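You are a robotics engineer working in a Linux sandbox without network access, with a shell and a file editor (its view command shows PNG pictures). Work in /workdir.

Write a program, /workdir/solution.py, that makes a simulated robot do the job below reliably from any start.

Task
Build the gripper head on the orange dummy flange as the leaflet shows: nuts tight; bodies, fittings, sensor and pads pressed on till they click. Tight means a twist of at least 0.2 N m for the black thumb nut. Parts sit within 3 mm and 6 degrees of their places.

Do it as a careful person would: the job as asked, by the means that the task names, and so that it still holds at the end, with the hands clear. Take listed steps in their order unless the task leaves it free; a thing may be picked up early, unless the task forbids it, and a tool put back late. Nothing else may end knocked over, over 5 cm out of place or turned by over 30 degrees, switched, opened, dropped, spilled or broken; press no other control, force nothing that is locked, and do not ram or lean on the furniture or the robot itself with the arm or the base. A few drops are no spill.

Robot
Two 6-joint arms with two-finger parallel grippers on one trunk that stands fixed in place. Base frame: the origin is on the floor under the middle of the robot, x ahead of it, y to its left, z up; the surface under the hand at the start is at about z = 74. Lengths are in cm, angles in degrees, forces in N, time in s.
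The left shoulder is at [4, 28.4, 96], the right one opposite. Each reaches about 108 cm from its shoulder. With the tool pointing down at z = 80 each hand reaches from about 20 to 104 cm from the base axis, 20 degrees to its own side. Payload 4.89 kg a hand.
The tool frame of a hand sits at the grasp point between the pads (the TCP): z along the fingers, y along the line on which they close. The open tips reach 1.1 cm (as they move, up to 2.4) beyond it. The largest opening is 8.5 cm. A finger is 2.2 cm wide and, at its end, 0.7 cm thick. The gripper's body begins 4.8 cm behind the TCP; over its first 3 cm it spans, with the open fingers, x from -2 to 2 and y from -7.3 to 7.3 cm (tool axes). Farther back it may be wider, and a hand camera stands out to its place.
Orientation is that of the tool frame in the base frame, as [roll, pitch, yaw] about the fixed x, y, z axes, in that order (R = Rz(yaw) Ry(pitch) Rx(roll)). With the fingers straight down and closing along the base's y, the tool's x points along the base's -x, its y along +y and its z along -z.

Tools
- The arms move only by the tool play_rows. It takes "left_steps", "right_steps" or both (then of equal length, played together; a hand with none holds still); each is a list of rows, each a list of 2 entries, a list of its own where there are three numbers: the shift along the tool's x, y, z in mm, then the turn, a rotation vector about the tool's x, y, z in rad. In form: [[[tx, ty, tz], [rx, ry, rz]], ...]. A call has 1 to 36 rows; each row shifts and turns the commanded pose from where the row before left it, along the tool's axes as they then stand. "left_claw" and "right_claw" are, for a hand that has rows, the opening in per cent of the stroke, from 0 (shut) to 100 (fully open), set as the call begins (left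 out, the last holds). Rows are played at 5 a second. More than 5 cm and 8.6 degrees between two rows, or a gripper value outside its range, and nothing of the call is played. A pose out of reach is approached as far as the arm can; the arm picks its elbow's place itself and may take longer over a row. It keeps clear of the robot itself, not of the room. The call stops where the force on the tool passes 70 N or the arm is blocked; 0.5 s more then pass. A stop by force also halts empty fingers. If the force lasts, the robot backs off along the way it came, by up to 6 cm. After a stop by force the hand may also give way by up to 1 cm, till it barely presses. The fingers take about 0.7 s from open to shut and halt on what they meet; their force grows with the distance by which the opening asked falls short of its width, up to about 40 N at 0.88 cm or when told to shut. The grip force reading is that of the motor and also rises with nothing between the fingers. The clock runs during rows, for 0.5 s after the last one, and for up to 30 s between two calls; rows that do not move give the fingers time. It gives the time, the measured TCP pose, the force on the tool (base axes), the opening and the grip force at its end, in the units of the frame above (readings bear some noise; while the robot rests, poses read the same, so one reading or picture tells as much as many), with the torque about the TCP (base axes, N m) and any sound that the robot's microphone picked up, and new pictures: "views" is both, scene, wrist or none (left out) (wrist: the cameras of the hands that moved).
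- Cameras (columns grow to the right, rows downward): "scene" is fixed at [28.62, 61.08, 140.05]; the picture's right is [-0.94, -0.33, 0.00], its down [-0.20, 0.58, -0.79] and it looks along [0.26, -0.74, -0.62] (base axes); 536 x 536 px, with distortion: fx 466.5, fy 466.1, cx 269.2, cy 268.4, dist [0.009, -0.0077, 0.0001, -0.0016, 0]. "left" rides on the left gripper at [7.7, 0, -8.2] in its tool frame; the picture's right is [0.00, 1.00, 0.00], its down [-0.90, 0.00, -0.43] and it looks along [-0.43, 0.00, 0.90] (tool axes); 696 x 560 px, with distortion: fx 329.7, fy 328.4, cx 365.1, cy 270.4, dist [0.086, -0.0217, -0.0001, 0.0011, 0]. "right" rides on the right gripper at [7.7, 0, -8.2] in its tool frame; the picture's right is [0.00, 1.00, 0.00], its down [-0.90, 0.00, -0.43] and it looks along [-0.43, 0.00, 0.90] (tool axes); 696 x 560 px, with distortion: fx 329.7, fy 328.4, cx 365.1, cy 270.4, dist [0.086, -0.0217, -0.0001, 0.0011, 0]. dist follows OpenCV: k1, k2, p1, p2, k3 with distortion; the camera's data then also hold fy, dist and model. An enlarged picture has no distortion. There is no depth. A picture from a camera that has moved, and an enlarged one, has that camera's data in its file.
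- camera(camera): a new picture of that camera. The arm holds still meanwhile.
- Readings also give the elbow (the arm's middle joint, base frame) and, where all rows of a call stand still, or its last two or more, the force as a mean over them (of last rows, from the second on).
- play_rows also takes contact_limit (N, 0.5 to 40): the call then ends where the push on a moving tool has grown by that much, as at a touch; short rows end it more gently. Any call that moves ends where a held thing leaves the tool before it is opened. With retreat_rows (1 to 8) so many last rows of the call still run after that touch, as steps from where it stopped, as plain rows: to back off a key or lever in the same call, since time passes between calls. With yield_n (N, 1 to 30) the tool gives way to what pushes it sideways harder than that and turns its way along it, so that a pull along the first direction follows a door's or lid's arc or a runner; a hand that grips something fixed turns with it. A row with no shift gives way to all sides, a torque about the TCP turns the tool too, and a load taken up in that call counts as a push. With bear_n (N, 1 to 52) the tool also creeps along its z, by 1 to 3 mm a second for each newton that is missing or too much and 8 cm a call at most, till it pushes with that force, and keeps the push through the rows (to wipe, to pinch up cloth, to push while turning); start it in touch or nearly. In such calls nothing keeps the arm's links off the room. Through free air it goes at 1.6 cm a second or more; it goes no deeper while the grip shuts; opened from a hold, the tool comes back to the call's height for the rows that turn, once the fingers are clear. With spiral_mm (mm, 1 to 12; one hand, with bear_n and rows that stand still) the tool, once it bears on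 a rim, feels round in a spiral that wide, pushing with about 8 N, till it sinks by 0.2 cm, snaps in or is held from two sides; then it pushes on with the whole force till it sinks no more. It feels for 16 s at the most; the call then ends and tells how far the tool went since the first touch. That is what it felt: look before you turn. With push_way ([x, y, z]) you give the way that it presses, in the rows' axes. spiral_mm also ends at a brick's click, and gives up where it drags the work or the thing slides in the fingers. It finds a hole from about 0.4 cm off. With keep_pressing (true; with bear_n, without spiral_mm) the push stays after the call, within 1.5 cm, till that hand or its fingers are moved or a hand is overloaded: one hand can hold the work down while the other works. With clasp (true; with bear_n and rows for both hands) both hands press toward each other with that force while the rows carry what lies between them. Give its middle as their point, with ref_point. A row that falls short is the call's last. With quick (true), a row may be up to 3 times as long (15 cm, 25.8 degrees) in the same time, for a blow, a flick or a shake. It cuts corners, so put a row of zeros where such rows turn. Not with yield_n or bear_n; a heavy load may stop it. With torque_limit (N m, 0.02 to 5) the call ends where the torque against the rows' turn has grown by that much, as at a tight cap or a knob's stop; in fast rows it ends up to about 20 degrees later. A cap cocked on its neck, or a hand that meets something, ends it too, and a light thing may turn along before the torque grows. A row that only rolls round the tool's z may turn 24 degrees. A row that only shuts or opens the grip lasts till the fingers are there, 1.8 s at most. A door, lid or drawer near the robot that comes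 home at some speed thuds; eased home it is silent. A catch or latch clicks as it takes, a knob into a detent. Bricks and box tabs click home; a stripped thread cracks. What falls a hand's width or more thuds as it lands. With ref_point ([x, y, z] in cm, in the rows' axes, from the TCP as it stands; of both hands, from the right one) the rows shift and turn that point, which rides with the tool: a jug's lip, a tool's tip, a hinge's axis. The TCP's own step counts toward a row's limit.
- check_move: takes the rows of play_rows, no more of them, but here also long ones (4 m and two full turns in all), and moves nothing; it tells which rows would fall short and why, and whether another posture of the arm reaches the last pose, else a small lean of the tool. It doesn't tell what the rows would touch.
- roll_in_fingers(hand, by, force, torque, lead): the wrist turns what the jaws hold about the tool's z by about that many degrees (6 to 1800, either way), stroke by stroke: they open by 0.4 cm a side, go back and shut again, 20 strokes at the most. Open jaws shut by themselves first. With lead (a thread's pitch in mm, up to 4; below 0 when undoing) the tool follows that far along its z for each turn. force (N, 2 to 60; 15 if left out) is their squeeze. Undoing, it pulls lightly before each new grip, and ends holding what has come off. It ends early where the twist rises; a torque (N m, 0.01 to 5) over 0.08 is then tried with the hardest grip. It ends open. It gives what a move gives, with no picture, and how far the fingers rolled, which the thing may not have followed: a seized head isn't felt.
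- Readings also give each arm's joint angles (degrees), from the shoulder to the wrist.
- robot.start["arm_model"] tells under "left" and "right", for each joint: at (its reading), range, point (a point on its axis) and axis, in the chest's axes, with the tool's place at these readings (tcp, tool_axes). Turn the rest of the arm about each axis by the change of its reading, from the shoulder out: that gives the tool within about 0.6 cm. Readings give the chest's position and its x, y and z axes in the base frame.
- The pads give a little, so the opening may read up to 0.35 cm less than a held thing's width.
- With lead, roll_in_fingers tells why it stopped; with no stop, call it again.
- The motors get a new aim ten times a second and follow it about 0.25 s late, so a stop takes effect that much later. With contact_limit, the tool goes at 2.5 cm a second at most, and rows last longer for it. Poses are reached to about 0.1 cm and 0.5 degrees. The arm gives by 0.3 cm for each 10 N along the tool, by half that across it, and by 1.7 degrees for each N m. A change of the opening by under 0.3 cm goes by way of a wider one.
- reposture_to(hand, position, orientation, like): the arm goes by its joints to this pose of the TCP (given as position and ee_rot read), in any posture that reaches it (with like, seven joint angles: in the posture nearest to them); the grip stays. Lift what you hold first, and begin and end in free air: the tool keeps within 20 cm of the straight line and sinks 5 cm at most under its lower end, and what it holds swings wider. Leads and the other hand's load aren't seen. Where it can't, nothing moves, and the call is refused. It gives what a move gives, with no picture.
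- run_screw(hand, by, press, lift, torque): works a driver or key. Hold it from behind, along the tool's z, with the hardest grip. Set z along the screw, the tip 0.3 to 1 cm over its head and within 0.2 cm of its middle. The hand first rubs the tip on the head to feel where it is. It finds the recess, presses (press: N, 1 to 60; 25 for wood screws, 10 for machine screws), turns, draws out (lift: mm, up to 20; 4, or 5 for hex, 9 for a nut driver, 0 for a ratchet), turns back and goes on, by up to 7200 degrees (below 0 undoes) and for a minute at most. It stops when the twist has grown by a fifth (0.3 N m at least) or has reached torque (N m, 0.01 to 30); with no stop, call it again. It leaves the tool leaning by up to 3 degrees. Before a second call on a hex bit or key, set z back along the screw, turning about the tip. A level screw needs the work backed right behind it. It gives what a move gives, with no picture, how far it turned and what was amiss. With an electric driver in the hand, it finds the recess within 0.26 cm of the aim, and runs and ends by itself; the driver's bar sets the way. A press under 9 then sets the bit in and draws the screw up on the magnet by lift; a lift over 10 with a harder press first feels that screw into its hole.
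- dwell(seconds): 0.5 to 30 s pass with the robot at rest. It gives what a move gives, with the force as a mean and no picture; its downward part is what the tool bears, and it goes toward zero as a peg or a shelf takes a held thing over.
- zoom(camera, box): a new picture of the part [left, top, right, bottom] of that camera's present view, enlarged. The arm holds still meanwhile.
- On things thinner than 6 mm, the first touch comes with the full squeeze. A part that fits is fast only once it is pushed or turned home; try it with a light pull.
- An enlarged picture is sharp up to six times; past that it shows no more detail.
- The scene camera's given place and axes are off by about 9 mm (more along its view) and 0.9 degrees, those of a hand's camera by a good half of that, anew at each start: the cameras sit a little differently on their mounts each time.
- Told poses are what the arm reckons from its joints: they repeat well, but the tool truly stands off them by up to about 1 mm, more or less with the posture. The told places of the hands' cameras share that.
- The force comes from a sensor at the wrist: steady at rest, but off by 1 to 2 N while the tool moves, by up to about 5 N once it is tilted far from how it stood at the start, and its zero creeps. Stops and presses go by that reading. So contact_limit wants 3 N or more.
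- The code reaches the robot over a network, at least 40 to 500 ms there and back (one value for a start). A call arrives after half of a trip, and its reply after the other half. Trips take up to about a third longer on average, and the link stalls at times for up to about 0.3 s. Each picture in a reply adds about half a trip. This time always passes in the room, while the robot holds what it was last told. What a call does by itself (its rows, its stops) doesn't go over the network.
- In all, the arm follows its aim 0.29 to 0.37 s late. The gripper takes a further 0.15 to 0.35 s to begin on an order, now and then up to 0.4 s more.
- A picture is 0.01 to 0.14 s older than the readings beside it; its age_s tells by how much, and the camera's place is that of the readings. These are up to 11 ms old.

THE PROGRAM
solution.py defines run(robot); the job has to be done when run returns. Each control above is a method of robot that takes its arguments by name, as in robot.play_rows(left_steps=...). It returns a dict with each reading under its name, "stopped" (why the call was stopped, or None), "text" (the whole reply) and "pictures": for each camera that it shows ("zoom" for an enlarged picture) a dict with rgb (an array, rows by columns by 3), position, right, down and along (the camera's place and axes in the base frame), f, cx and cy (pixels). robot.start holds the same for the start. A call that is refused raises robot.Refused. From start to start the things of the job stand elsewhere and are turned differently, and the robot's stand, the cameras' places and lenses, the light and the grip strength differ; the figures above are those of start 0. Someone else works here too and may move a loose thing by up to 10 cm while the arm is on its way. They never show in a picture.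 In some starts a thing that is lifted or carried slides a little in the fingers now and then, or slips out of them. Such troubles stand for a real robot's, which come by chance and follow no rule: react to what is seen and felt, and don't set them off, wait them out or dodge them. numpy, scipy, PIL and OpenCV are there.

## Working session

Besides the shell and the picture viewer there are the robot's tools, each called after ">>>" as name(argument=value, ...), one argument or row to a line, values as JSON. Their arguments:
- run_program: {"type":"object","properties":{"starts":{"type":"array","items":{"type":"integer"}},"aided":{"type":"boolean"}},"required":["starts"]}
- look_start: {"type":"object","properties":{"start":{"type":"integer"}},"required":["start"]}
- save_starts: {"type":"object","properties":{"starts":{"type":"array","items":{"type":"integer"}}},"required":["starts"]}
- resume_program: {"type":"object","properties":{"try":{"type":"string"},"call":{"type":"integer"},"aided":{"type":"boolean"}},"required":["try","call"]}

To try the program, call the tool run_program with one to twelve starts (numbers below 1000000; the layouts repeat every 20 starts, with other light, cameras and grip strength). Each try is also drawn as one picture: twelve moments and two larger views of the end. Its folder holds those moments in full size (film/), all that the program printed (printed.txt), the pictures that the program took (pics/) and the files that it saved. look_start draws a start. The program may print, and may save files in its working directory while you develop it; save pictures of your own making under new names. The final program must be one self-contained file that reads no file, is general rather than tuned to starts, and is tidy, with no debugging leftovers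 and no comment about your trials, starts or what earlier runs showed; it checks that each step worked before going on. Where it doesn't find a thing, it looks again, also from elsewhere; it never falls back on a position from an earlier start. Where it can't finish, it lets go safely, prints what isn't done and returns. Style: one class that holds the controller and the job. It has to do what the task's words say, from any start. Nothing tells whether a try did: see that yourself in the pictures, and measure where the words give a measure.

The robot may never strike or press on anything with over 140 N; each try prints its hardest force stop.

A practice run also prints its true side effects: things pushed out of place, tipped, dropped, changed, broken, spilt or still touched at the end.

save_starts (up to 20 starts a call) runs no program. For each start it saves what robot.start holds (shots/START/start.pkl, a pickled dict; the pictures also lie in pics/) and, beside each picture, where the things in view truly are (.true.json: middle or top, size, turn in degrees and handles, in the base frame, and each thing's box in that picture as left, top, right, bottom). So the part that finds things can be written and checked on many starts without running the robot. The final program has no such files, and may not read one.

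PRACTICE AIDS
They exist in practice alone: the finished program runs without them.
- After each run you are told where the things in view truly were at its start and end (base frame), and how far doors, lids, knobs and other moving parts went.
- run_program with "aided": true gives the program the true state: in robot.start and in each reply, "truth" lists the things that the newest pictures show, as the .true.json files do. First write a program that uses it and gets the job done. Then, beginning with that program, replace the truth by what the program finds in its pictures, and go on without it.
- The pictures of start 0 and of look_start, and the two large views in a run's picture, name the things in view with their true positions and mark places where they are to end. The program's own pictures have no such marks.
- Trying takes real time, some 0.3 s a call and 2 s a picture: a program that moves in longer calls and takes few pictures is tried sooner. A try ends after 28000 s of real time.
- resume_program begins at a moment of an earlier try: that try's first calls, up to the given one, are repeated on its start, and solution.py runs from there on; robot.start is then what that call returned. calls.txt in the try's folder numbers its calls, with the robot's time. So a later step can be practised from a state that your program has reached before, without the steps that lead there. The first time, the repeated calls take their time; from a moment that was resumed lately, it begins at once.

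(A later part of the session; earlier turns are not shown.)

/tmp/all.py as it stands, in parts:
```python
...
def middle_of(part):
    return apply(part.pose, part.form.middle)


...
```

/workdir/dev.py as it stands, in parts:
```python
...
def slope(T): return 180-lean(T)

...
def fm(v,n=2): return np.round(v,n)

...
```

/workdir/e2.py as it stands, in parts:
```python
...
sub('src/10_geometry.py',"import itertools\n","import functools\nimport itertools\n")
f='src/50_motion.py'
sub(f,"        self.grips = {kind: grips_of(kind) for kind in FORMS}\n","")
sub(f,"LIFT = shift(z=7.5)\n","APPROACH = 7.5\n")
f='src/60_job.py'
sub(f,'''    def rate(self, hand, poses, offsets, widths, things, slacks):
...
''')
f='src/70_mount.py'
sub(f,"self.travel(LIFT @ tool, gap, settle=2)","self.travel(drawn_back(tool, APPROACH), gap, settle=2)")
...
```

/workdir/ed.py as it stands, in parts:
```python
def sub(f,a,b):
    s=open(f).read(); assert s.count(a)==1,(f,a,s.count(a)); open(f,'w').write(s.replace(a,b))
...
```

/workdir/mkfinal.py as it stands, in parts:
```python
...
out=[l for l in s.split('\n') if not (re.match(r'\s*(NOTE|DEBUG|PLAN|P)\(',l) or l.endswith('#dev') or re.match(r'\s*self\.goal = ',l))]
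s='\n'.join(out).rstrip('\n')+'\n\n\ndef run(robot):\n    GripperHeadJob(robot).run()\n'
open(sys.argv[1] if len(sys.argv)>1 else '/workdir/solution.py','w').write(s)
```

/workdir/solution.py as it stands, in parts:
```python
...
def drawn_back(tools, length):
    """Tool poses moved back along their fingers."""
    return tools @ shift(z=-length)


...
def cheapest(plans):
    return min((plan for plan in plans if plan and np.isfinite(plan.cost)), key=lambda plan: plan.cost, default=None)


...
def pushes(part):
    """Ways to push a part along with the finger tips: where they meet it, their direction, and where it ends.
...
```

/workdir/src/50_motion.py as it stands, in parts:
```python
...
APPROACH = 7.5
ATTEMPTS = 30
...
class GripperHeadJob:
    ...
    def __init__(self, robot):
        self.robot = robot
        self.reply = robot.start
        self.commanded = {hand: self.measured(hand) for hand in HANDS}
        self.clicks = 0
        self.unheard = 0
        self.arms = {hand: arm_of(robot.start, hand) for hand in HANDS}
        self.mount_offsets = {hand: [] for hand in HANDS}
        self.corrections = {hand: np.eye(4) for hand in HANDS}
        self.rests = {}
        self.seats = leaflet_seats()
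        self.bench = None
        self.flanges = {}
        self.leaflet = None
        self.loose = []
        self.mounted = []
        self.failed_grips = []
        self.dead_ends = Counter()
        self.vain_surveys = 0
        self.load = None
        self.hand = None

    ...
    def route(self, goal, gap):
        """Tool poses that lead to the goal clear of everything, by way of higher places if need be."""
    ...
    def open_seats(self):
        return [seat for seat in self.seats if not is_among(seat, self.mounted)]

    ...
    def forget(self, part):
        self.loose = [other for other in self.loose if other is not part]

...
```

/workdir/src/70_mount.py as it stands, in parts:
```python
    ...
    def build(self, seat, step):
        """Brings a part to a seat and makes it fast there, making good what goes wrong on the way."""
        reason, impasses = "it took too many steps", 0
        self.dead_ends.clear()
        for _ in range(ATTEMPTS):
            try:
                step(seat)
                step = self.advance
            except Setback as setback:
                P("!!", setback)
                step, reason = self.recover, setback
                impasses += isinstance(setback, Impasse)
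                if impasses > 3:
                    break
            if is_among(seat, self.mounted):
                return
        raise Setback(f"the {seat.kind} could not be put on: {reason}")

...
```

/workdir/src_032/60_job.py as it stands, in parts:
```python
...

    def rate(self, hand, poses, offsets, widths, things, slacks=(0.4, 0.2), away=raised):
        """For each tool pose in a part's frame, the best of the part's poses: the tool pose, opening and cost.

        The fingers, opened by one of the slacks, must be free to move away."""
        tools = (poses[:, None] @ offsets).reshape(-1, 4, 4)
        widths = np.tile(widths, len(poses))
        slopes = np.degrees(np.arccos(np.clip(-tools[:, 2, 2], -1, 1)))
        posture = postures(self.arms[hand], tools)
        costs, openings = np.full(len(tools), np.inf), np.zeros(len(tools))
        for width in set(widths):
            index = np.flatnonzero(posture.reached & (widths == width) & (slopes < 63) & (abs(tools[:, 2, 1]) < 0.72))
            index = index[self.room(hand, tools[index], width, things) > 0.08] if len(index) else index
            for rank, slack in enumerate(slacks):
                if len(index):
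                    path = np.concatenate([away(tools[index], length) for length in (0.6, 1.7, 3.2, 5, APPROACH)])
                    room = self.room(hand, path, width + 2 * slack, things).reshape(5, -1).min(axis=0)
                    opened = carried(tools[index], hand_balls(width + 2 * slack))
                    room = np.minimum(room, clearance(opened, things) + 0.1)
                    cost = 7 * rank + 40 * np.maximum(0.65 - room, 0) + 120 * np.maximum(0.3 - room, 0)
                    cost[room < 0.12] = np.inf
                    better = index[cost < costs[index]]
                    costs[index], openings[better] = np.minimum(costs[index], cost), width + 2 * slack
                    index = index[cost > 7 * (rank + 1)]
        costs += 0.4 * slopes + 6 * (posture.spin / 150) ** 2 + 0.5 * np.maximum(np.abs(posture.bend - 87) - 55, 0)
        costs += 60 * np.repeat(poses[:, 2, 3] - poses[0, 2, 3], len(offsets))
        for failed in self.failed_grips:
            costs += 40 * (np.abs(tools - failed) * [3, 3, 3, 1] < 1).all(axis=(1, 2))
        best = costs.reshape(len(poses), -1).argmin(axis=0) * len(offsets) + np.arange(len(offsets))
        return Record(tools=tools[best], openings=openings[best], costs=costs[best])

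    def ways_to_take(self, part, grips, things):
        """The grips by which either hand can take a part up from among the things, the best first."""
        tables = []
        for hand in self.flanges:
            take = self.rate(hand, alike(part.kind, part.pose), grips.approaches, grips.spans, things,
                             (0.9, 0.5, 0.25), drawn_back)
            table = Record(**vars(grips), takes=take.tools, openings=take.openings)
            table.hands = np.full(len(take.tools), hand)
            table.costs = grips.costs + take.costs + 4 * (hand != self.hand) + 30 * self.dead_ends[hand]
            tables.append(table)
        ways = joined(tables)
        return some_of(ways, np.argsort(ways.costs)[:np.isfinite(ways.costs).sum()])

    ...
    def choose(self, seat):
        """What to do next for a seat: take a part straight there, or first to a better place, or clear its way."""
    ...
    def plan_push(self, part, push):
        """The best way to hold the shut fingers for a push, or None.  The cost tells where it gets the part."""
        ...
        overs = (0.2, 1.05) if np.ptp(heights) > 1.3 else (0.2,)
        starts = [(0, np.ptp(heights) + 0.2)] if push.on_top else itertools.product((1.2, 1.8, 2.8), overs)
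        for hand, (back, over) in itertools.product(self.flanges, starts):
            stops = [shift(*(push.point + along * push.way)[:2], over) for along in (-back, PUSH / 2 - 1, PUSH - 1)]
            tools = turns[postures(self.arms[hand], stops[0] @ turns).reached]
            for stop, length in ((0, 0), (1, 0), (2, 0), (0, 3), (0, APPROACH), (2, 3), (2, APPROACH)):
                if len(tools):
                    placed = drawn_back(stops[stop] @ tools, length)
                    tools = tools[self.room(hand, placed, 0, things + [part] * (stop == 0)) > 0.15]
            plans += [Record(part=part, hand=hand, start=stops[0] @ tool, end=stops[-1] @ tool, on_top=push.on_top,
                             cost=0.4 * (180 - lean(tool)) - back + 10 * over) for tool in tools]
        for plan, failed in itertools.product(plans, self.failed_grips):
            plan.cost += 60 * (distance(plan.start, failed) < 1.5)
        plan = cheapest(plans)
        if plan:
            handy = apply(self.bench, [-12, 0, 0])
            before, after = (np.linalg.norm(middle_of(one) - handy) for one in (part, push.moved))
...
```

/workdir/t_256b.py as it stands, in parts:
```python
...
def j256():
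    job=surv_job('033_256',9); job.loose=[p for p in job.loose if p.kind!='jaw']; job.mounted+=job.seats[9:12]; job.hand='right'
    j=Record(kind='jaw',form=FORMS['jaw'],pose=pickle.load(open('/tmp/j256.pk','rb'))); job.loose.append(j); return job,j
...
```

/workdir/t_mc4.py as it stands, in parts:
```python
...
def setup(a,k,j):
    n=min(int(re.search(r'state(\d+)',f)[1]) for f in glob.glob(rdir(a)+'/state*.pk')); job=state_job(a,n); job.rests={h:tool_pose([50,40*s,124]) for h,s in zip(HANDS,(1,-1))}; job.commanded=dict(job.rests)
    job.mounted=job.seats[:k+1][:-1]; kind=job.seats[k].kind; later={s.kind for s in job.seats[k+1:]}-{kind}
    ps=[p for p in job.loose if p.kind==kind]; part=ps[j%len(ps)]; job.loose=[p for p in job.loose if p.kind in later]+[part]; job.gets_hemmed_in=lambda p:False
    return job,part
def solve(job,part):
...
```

```bash
cd /workdir; cp solution.py final_038.py; rm -rf src_038; cp -r src src_038; cat runs/038*/printed.txt; sort -n /tmp/s0.txt /tmp/s1.txt; grep -n "LEAFLET" src/20_models.py; grep -n "def drawn_back" -B6 -A8 src/*.py; grep -n "def postures" -A42 src/20_models.py
```

```text
0 jaw [ 67. -12.] [  7.9 -11.1] [ 0.9  0.4 -0.1] ['push15', 'det117', 'ok88'] 30
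1 jaw [ 72. -12.] [ 18.2 -36.7] [ 0.8  0.6 -0.1] ['push40', 'push28', 'det168', 'ok75'] 45
2 jaw [ 87. -12.] [ 8.7 -5.5] [-0.4  0.9 -0.1] ['push28', 'push15', 'drag15', 'drag15', 'drag15', 'drag15', 'drag15'] 110
3 jaw [ 72. -17.] [5.9 6.7] [ 0.3 -0.9 -0.1] ['push15', 'det143', 'ok90'] 47
4 jaw [ 87. -12.] [  7.1 -38. ] [ 1.  -0.1 -0.1] ['push28', 'push28', 'push15', 'det121', 'ok89'] 26
5 fitting [ 62. -12.] [ 15.3 -23.6] [0. 0. 1.] ['NONE'] 19
6 jaw [ 72. -17.] [6.6 8.9] [-0.4  0.9 -0.1] ['push28', 'det129', 'ok88'] 39
7 jaw [ 62. -12.] [  7. -13.] [-0.1  1.  -0.1] ['push15', 'det166', 'ok89'] 59
8 jaw [ 87. -12.] [  6.3 -16.2] [ 0.8  0.6 -0.1] ['drag15', 'det116', 'ok81'] 18
9 jaw [ 77. -17.] [ 6.2 -3.5] [ 0.1 -1.  -0.1] ['push15', 'det142', 'ok85'] 36
10 pad [ 62. -12.] [5.7 9.2] [ 0.8 -0.6  0. ] ['push28', 'ok108'] 57
11 fitting [ 62. -22.] [ 20.8 -29.5] [ 0. -0. -1.] ['NONE'] 16
12 fitting [ 87. -12.] [ 7.2 -7.7] [ 0.6  0.8 -0. ] ['push15', 'det139', 'ok70'] 15
13 fitting [ 87. -12.] [ 6.9 -8.6] [ 0.2  1.  -0. ] ['drag15', 'det122', 'ok64'] 24
14 fitting [ 62. -12.] [ 14.9 -25.9] [ 0.8 -0.6 -0. ] ['drag0', 'det106', 'ok75'] 12
15 jaw [ 67. -12.] [5.  4.1] [ 0.2 -1.  -0.1] ['push28', 'det118', 'ok75'] 55
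16 jaw [ 87. -12.] [ 7.8 -0.8] [-0.8  0.5 -0.1] ['drag15', 'push15', 'drag28', 'drag15', 'drag28', 'drag15', 'drag28'] 53
17 pad [ 87. -12.] [  7.6 -14.3] [0. 0. 1.] ['NONE'] 8
18 jaw [ 62. -17.] [  6.7 -14.3] [ 0.2  1.  -0.1] ['push15', 'det130', 'ok85'] 33
19 jaw [ 67. -12.] [ 6.5 -1.2] [-0.1  1.  -0.1] ['push28', 'det142', 'ok88'] 44
20 jaw [ 87. -12.] [ 4.5 -7.7] [0. 0. 1.] ['NONE'] 18
21 sensor [ 72. -12.] [ 5.  -5.7] [-0.1 -1.  -0. ] ['push28', 'ok84'] 61
22 jaw [ 87. -12.] [  5.7 -11.3] [-0. -0.  1.] ['NONE'] 13
40:LEAFLET = shape([solid(rectangle(17, 42, 0, 20.25, -7), rectangle(0.3, 42, 25.5, 28.5, -7), None),
42:LEAFLET_RANGE = shape([solid(rectangle(20, 54, 0, 20.7, -6), rectangle(2, 54, 25.5, 28.5, -6), None)], step=60)
src/20_models.py-211-
src/20_models.py-212-def tool_pose(position, yaw=0.0, tilt=(0.0, 0.0)):
src/20_models.py-213-    """The tool pointing down, turned by yaw and then tilted by a level rotation vector."""
src/20_models.py-214-    return twist([*position, *np.radians(tilt), 0]) @ turn("z", yaw) @ TOOL_DOWN
src/20_models.py-215-
src/20_models.py-216-
src/20_models.py:217:def drawn_back(tools, length):
src/20_models.py-218-    """Tool poses moved back along their fingers."""
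src/20_models.py-219-    return tools @ shift(z=-length)
src/20_models.py-220-
src/20_models.py-221-
src/20_models.py-222-def raised(tools, length):
src/20_models.py-223-    """Tool poses moved up as steeply as they can go along their finger pads."""
src/20_models.py-224-    moved = tools.copy()
src/20_models.py-225-    moved[..., :3, 3] += length * unit(UP - tools[..., :3, 1] * tools[..., 2:3, 1])
152:def postures(arm, tools):
153-    """For a stack of tool poses: whether the arm reaches them, its links as balls, and the wrist's angles."""
154-    pointing = tools[:, :3, 2]
155-    centre = tools[:, :3, 3] - arm.hand * pointing
156-    offset = centre - arm.base
157-    radius = np.maximum(np.hypot(offset[:, 0], offset[:, 1]), 20)
158-    swing = np.arctan2(offset[:, 1], offset[:, 0]) - np.arcsin(arm.offset / radius)
159-    ahead = np.c_[np.cos(swing), np.sin(swing), 0 * swing]
160-    across = np.cross(UP, ahead)
161-    link = unit(np.cross(pointing, across))
162-    wrist = centre - arm.wrist * link - arm.offset * across
163-    out, up = np.einsum("ij,ij->i", wrist - arm.base, ahead), wrist[:, 2] - arm.base[2]
164-    cosine = (out ** 2 + up ** 2 - arm.upper ** 2 - arm.fore ** 2) / (2 * arm.upper * arm.fore)
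165-    bend = np.arccos(np.clip(cosine, -1, 1))
166-    rise = np.arctan2(up, out) + np.arctan2(arm.fore * np.sin(bend), arm.upper + arm.fore * np.cos(bend))
167-    elbow = arm.base + arm.upper * (np.cos(rise)[:, None] * ahead + np.sin(rise)[:, None] * UP)
168-    spin = np.degrees(np.arctan2(-np.einsum("ij,ij->i", tools[:, :3, 1], link),
169-                                 -np.einsum("ij,ij->i", tools[:, :3, 0], link)))
170-    reached = ((bend > np.radians(16)) & (bend < np.radians(153)) & (np.abs(spin) < 168) & (out > 8)
171-               & (np.abs(np.einsum("ij,ij->i", pointing, across)) < 0.88) & (rise < np.radians(175)))
172-    inward = np.sign(arm.offset) * across
173-    links = [(elbow + (wrist - elbow) * t, 4.0) for t in np.linspace(0, 1, 9)]
174-    links += [(wrist + k * inward, 4.2) for k in (-2, 3, 8, 12.5)]
175-    links += [(centre - k * link, 4.2) for k in (0, 4, 8, 12)]
176-    links += [(elbow + k * inward, 5.8) for k in (2, 8, 14)]
177-    links += [(arm.base + arm.shoulder * across + (elbow - arm.base) * t, 5.5) for t in np.linspace(0, 0.9, 7)]
178-    links += [(arm.base + 0 * elbow + k * UP, 6.5) for k in (-12, -6, 1)]
179-    balls = np.stack([np.c_[place, np.full(len(tools), size)] for place, size in links], axis=1)
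180-    return Record(reached=reached, balls=balls, spin=spin, swing=np.degrees(swing), bend=np.degrees(bend))
181-
182-
183-def carried(tools, balls):
184-    """Balls given in the tool frame, placed at each of the tool poses."""
185-    centres = balls[:, :3] @ tools[:, :3, :3].transpose(0, 2, 1) + tools[:, None, :3, 3]
186-    return np.concatenate([centres, np.broadcast_to(balls[:, 3:], centres.shape[:2] + (1,))], axis=2)
187-
188-
189-def balls_apart(some, others):
190-    """For each row, the least gap between two sets of balls."""
191-    centres = np.linalg.norm(some[:, :, None, :3] - others[:, None, :, :3], axis=3)
192-    return (centres - some[:, :, None, 3] - others[:, None, :, 3]).min(axis=(1, 2))
193-
194-
```

```bash
cd /workdir && cat > t_strip2.py <<'EOF'
import sys
A=sys.argv[:]; sys.argv=[A[0],'0']
import dev
from t_mc4 import *
LEE=float(A[1]); _c=dev.clearance
def cl(balls,things,*a,**k):
    r=_c(balls,things,*a,**k)
    return r+LEE if sys._getframe(1).f_code.co_name in ('free_space','rate') else r
dev.clearance=cl
cases=sum([pickle.load(open(f'/tmp/strip{k}.pk','rb')) for k in (1,2)],[])+[('019_136',12,0,pickle.load(open('/tmp/j256.pk','rb')))]
for n in eval(A[2]):
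    a,k,j,pose=cases[n]; job,part=setup(a,k,j); part.pose=pose; t=time.time()
    print(n,part.kind,job.bench[:2,3].round(),fm(middle_of(part)-job.bench[:3,3],1)[:2],fm(pose[:3,2],1),solve(job,part),round(time.time()-t),flush=True)
EOF
export OMP_NUM_THREADS=1; timeout 400 python t_strip2.py 0.15 "[22,20,17,5,11,16,2]" > /tmp/a1.txt 2>&1 & timeout 400 python t_strip2.py 0.35 "[22,20,17,5,11,16,2]" > /tmp/a2.txt 2>&1; wait; cat /tmp/a1.txt /tmp/a2.txt; sed -n 25,50p src/20_models.py
```

```text
22 jaw [ 87. -12.] [  5.7 -11.3] [-0. -0.  1.] ['det92', 'ok25'] 7
20 jaw [ 87. -12.] [ 4.5 -7.7] [0. 0. 1.] ['det165a', 'ok11'] 5
17 pad [ 87. -12.] [  7.6 -14.3] [0. 0. 1.] ['NONE'] 11
5 fitting [ 62. -12.] [ 15.3 -23.6] [0. 0. 1.] ['ok74'] 2
11 fitting [ 62. -22.] [ 20.8 -29.5] [ 0. -0. -1.] ['det1001a', 'det126', 'ok60'] 75
16 jaw [ 87. -12.] [ 7.8 -0.8] [-0.8  0.5 -0.1] ['drag15', 'det187', 'ok76'] 12
2 jaw [ 87. -12.] [ 8.7 -5.5] [-0.4  0.9 -0.1] ['push28', 'det256a', 'ok70'] 12
22 jaw [ 87. -12.] [  5.7 -11.3] [-0. -0.  1.] ['det69', 'ok25'] 3
20 jaw [ 87. -12.] [ 4.5 -7.7] [0. 0. 1.] ['det139a', 'ok11'] 7
17 pad [ 87. -12.] [  7.6 -14.3] [0. 0. 1.] ['NONE'] 10
5 fitting [ 62. -12.] [ 15.3 -23.6] [0. 0. 1.] ['ok46'] 2
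11 fitting [ 62. -22.] [ 20.8 -29.5] [ 0. -0. -1.] ['det986a', 'det114', 'ok56'] 96
16 jaw [ 87. -12.] [ 7.8 -0.8] [-0.8  0.5 -0.1] ['push15', 'det144', 'ok71'] 12
2 jaw [ 87. -12.] [ 8.7 -5.5] [-0.4  0.9 -0.1] ['det268a', 'ok66'] 7
def bore(diameter, height, x=0.0):
    """The two mouths of a hole that goes right through."""
    return [circle(diameter, height, x), circle(diameter, 0, x)[::-1]]


FLANGE = shape(
    [block(7.97, 30.94, 0, 0.87, "orange"), rod(5.24, 0.87, 3.61, "black", sides=28),
     rod(7.79, 3.61, DISC_TOP, "steel", sides=48)]
    + [rod(2.14, 0.87, 5.27, "black", y=side * POST) for side in BOTH]
    + [piece for side in BOTH for piece in pin(0.6, DISC_TOP, STUD_TOP, 0.4, y=side * STUD)],
    [circle(0.87, 1.0, a * 2.9, b * 14.3, 12) for a in BOTH for b in BOTH], 0.3)
RACKS = shape(
    [block(3.2, 14, 0, 1.5, None, -6, -27.5), block(3.6, 17, 0, 1.5, None, 3, -27.5)],
    [circle(0.9, 1.5, -6, -27.5 + 5 * k) for k in (-1, 0, 1)]
    + [rectangle(0.95, 1.74, 1.5, 3, -27.5 + 4.5 * k) for k in (-1.5, -0.5, 0.5, 1.5)], 0.4)
LEAFLET = shape([solid(rectangle(17, 42, 0, 20.25, -7), rectangle(0.3, 42, 25.5, 28.5, -7), None),
                 region(11.75, 31.1, -28, 14, -0.2, 0)], step=0.6)
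LEAFLET_RANGE = shape([solid(rectangle(20, 54, 0, 20.7, -6), rectangle(2, 54, 25.5, 28.5, -6), None)], step=60)
MACHINE = shape([region(-5.7, 20.5, 39.9, 70, -0.2, 13), region(-7, -5.7, 41.6, 54, 4.5, 9),
                 region(-1.4, 19, 41.6, 62.5, 13, 23), region(0.6, 19, 41.6, 48, 23, 38)], step=3)
WALL = shape([region(-120, 120, -80, -48, -74, 150)], step=60)
TABLE_TOP = shape([region(*TABLE, -8, -MAT_THICKNESS), region(*MAT, -MAT_THICKNESS, 0)], step=0.5)

BEAM_PIECES = [block(30, 3.62, 0, 1.38, "steel")] + [
    piece for side in BOTH for off in (-1.1, 1.1) for piece in pin(0.5, 1.38, 2.29, 0.3, side * POST + off)]
BEAM_HOLES = [mouth for x in (-PORT, -STUD, 0, STUD, PORT) for mouth in bore(0.67 if abs(x) == STUD else 0.79, 1.38, x)]
```

```bash
cd /workdir && python - <<'EOF'
from ed import *
sub('src/50_motion.py', '''        self.dead_ends = Counter()
''', '''        self.dead_ends = Counter()
        self.leeway = 0.0
''')
sub('src/60_job.py', '''slacks=(0.4, 0.2), away=raised):''', '''slacks=(0.4, 0.2), away=raised, leeway=0.0):''')
sub('src/60_job.py', '''must be free to move away."""''', '''must be free to move away.  The leeway lessens the room asked."""''')
sub('src/60_job.py', '''width, things) > 0.08] if''', '''width, things) > 0.08 - leeway] if''')
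sub('src/60_job.py', '''cost[room < 0.12] = np.inf''', '''cost[room < 0.12 - leeway] = np.inf''')
sub('src/60_job.py', '''(0.9, 0.5, 0.25), drawn_back)''', '''(0.9, 0.5, 0.25), drawn_back, self.leeway)''')
sub('src/60_job.py', '''things + [part] * (stop == 0)) > 0.15]''', '''things + [part] * (stop == 0)) > 0.15 - self.leeway / 2]''')
sub('src/70_mount.py', '''        """Brings a part to a seat and makes it fast there, making good what goes wrong on the way."""
''', '''        """Brings a part to a seat and makes it fast there, making good what goes wrong on the way.

        The longer that takes, the narrower the gaps into which the fingers may feel for the part."""
''')
sub('src/70_mount.py', '''        for _ in range(ATTEMPTS):
            try:''', '''        for attempt in range(ATTEMPTS):
            self.leeway = np.clip(0.05 * (attempt - 2), 0, 0.3)
            try:''')
EOF
cat > t_strip3.py <<'EOF'
import sys
A=sys.argv[:]; sys.argv=[A[0],'0']
from t_mc4 import *
def solve(job,part):
    seat=job.open_seats()[0]; out=[]; attempt=1; imp=0
    while attempt<16:
        attempt+=1; job.leeway=np.clip(0.05*(attempt-2),0,0.3)
        pl=job.choose(seat)
        if pl and pl.goal is seat: return out+[f'ok{pl.cost:.0f}']
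        if pl:
            job.hand=pl.hand; job.commanded=dict(job.rests); r1=job.route(drawn_back(pl.take,APPROACH),pl.opening) is not None
            out.append(('det' if pl.part is part else 'clear')+f'{pl.cost:.0f}'+'a'*int(pl.span!=pl.width)+('' if r1 else '(noroute)')); job.forget(pl.part); job.loose.append(pl.goal)
            if pl.part is part: part=pl.goal
            continue
        pls=[]
        for p in pushes(part):
            q=job.plan_push(part,p)
            if q: q.push=p; pls.append(q)
        pl=cheapest(pls)
        if not pl:
            out.append('NONE'); attempt+=1; imp+=1
            if imp>3: return out
            continue
        out.append(f'{"drag" if pl.on_top else "push"}{slope(pl.start):.0f}'); part.pose=pl.push.moved.pose; job.failed_grips.append(pl.start)
    return out
cases=sum([pickle.load(open(f'/tmp/strip{k}.pk','rb')) for k in (1,2)],[])+[('019_136',12,0,pickle.load(open('/tmp/j256.pk','rb')))]
for n in eval(A[1]):
    a,k,j,pose=cases[n]; job,part=setup(a,k,j); part.pose=pose; t=time.time()
    print(n,part.kind,job.bench[:2,3].round(),fm(middle_of(part)-job.bench[:3,3],1)[:2],fm(pose[:3,2],1),solve(job,part),round(time.time()-t),flush=True)
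EOF
export OMP_NUM_THREADS=1; timeout 150 python t_strip3.py "[22,20,5,17]" > /tmp/a1.txt 2>&1 & timeout 150 python t_strip3.py "[16,2]" > /tmp/a2.txt 2>&1; wait; cat /tmp/a1.txt /tmp/a2.txt; python mkfinal.py && awk 'length>120' solution.py; python unused.py solution.py; diff solution.py final_038.py
```

```text
22 jaw [ 87. -12.] [  5.7 -11.3] [-0. -0.  1.] ['NONE', 'det118', 'ok27'] 20
20 jaw [ 87. -12.] [ 4.5 -7.7] [0. 0. 1.] ['NONE', 'det205a', 'ok7'] 21
5 fitting [ 62. -12.] [ 15.3 -23.6] [0. 0. 1.] ['NONE', 'ok106'] 24
17 pad [ 87. -12.] [  7.6 -14.3] [0. 0. 1.] ['NONE', 'NONE', 'NONE', 'NONE'] 28
16 jaw [ 87. -12.] [ 7.8 -0.8] [-0.8  0.5 -0.1] ['drag15', 'push15', 'drag15', 'det229', 'ok84'] 28
2 jaw [ 87. -12.] [ 8.7 -5.5] [-0.4  0.9 -0.1] ['push28', 'push15', 'push28', 'push15', 'det362a', 'ok81'] 43
unused method __init__
unused def run
fields never read []
undefined []
1244d1243
<         self.leeway = 0.0
1569c1568
<     def rate(self, hand, poses, offsets, widths, things, slacks=(0.4, 0.2), away=raised, leeway=0.0):
---
>     def rate(self, hand, poses, offsets, widths, things, slacks=(0.4, 0.2), away=raised):
1572c1571
<         The fingers, opened by one of the slacks, must be free to move away.  The leeway lessens the room asked."""
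---
>         The fingers, opened by one of the slacks, must be free to move away."""
1580c1579
<             index = index[self.room(hand, tools[index], width, things) > 0.08 - leeway] if len(index) else index
---
>             index = index[self.room(hand, tools[index], width, things) > 0.08] if len(index) else index
1588c1587
<                     cost[room < 0.12 - leeway] = np.inf
---
>                     cost[room < 0.12] = np.inf
1604c1603
<                              (0.9, 0.5, 0.25), drawn_back, self.leeway)
---
>                              (0.9, 0.5, 0.25), drawn_back)
1729c1728
<                     tools = tools[self.room(hand, placed, 0, things + [part] * (stop == 0)) > 0.15 - self.leeway / 2]
---
>                     tools = tools[self.room(hand, placed, 0, things + [part] * (stop == 0)) > 0.15]
2071,2073c2070
<         """Brings a part to a seat and makes it fast there, making good what goes wrong on the way.
< 
<         The longer that takes, the narrower the gaps into which the fingers may feel for the part."""
---
>         """Brings a part to a seat and makes it fast there, making good what goes wrong on the way."""
2076,2077c2073
<         for attempt in range(ATTEMPTS):
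<             self.leeway = np.clip(0.05 * (attempt - 2), 0, 0.3)
---
>         for _ in range(ATTEMPTS):
```

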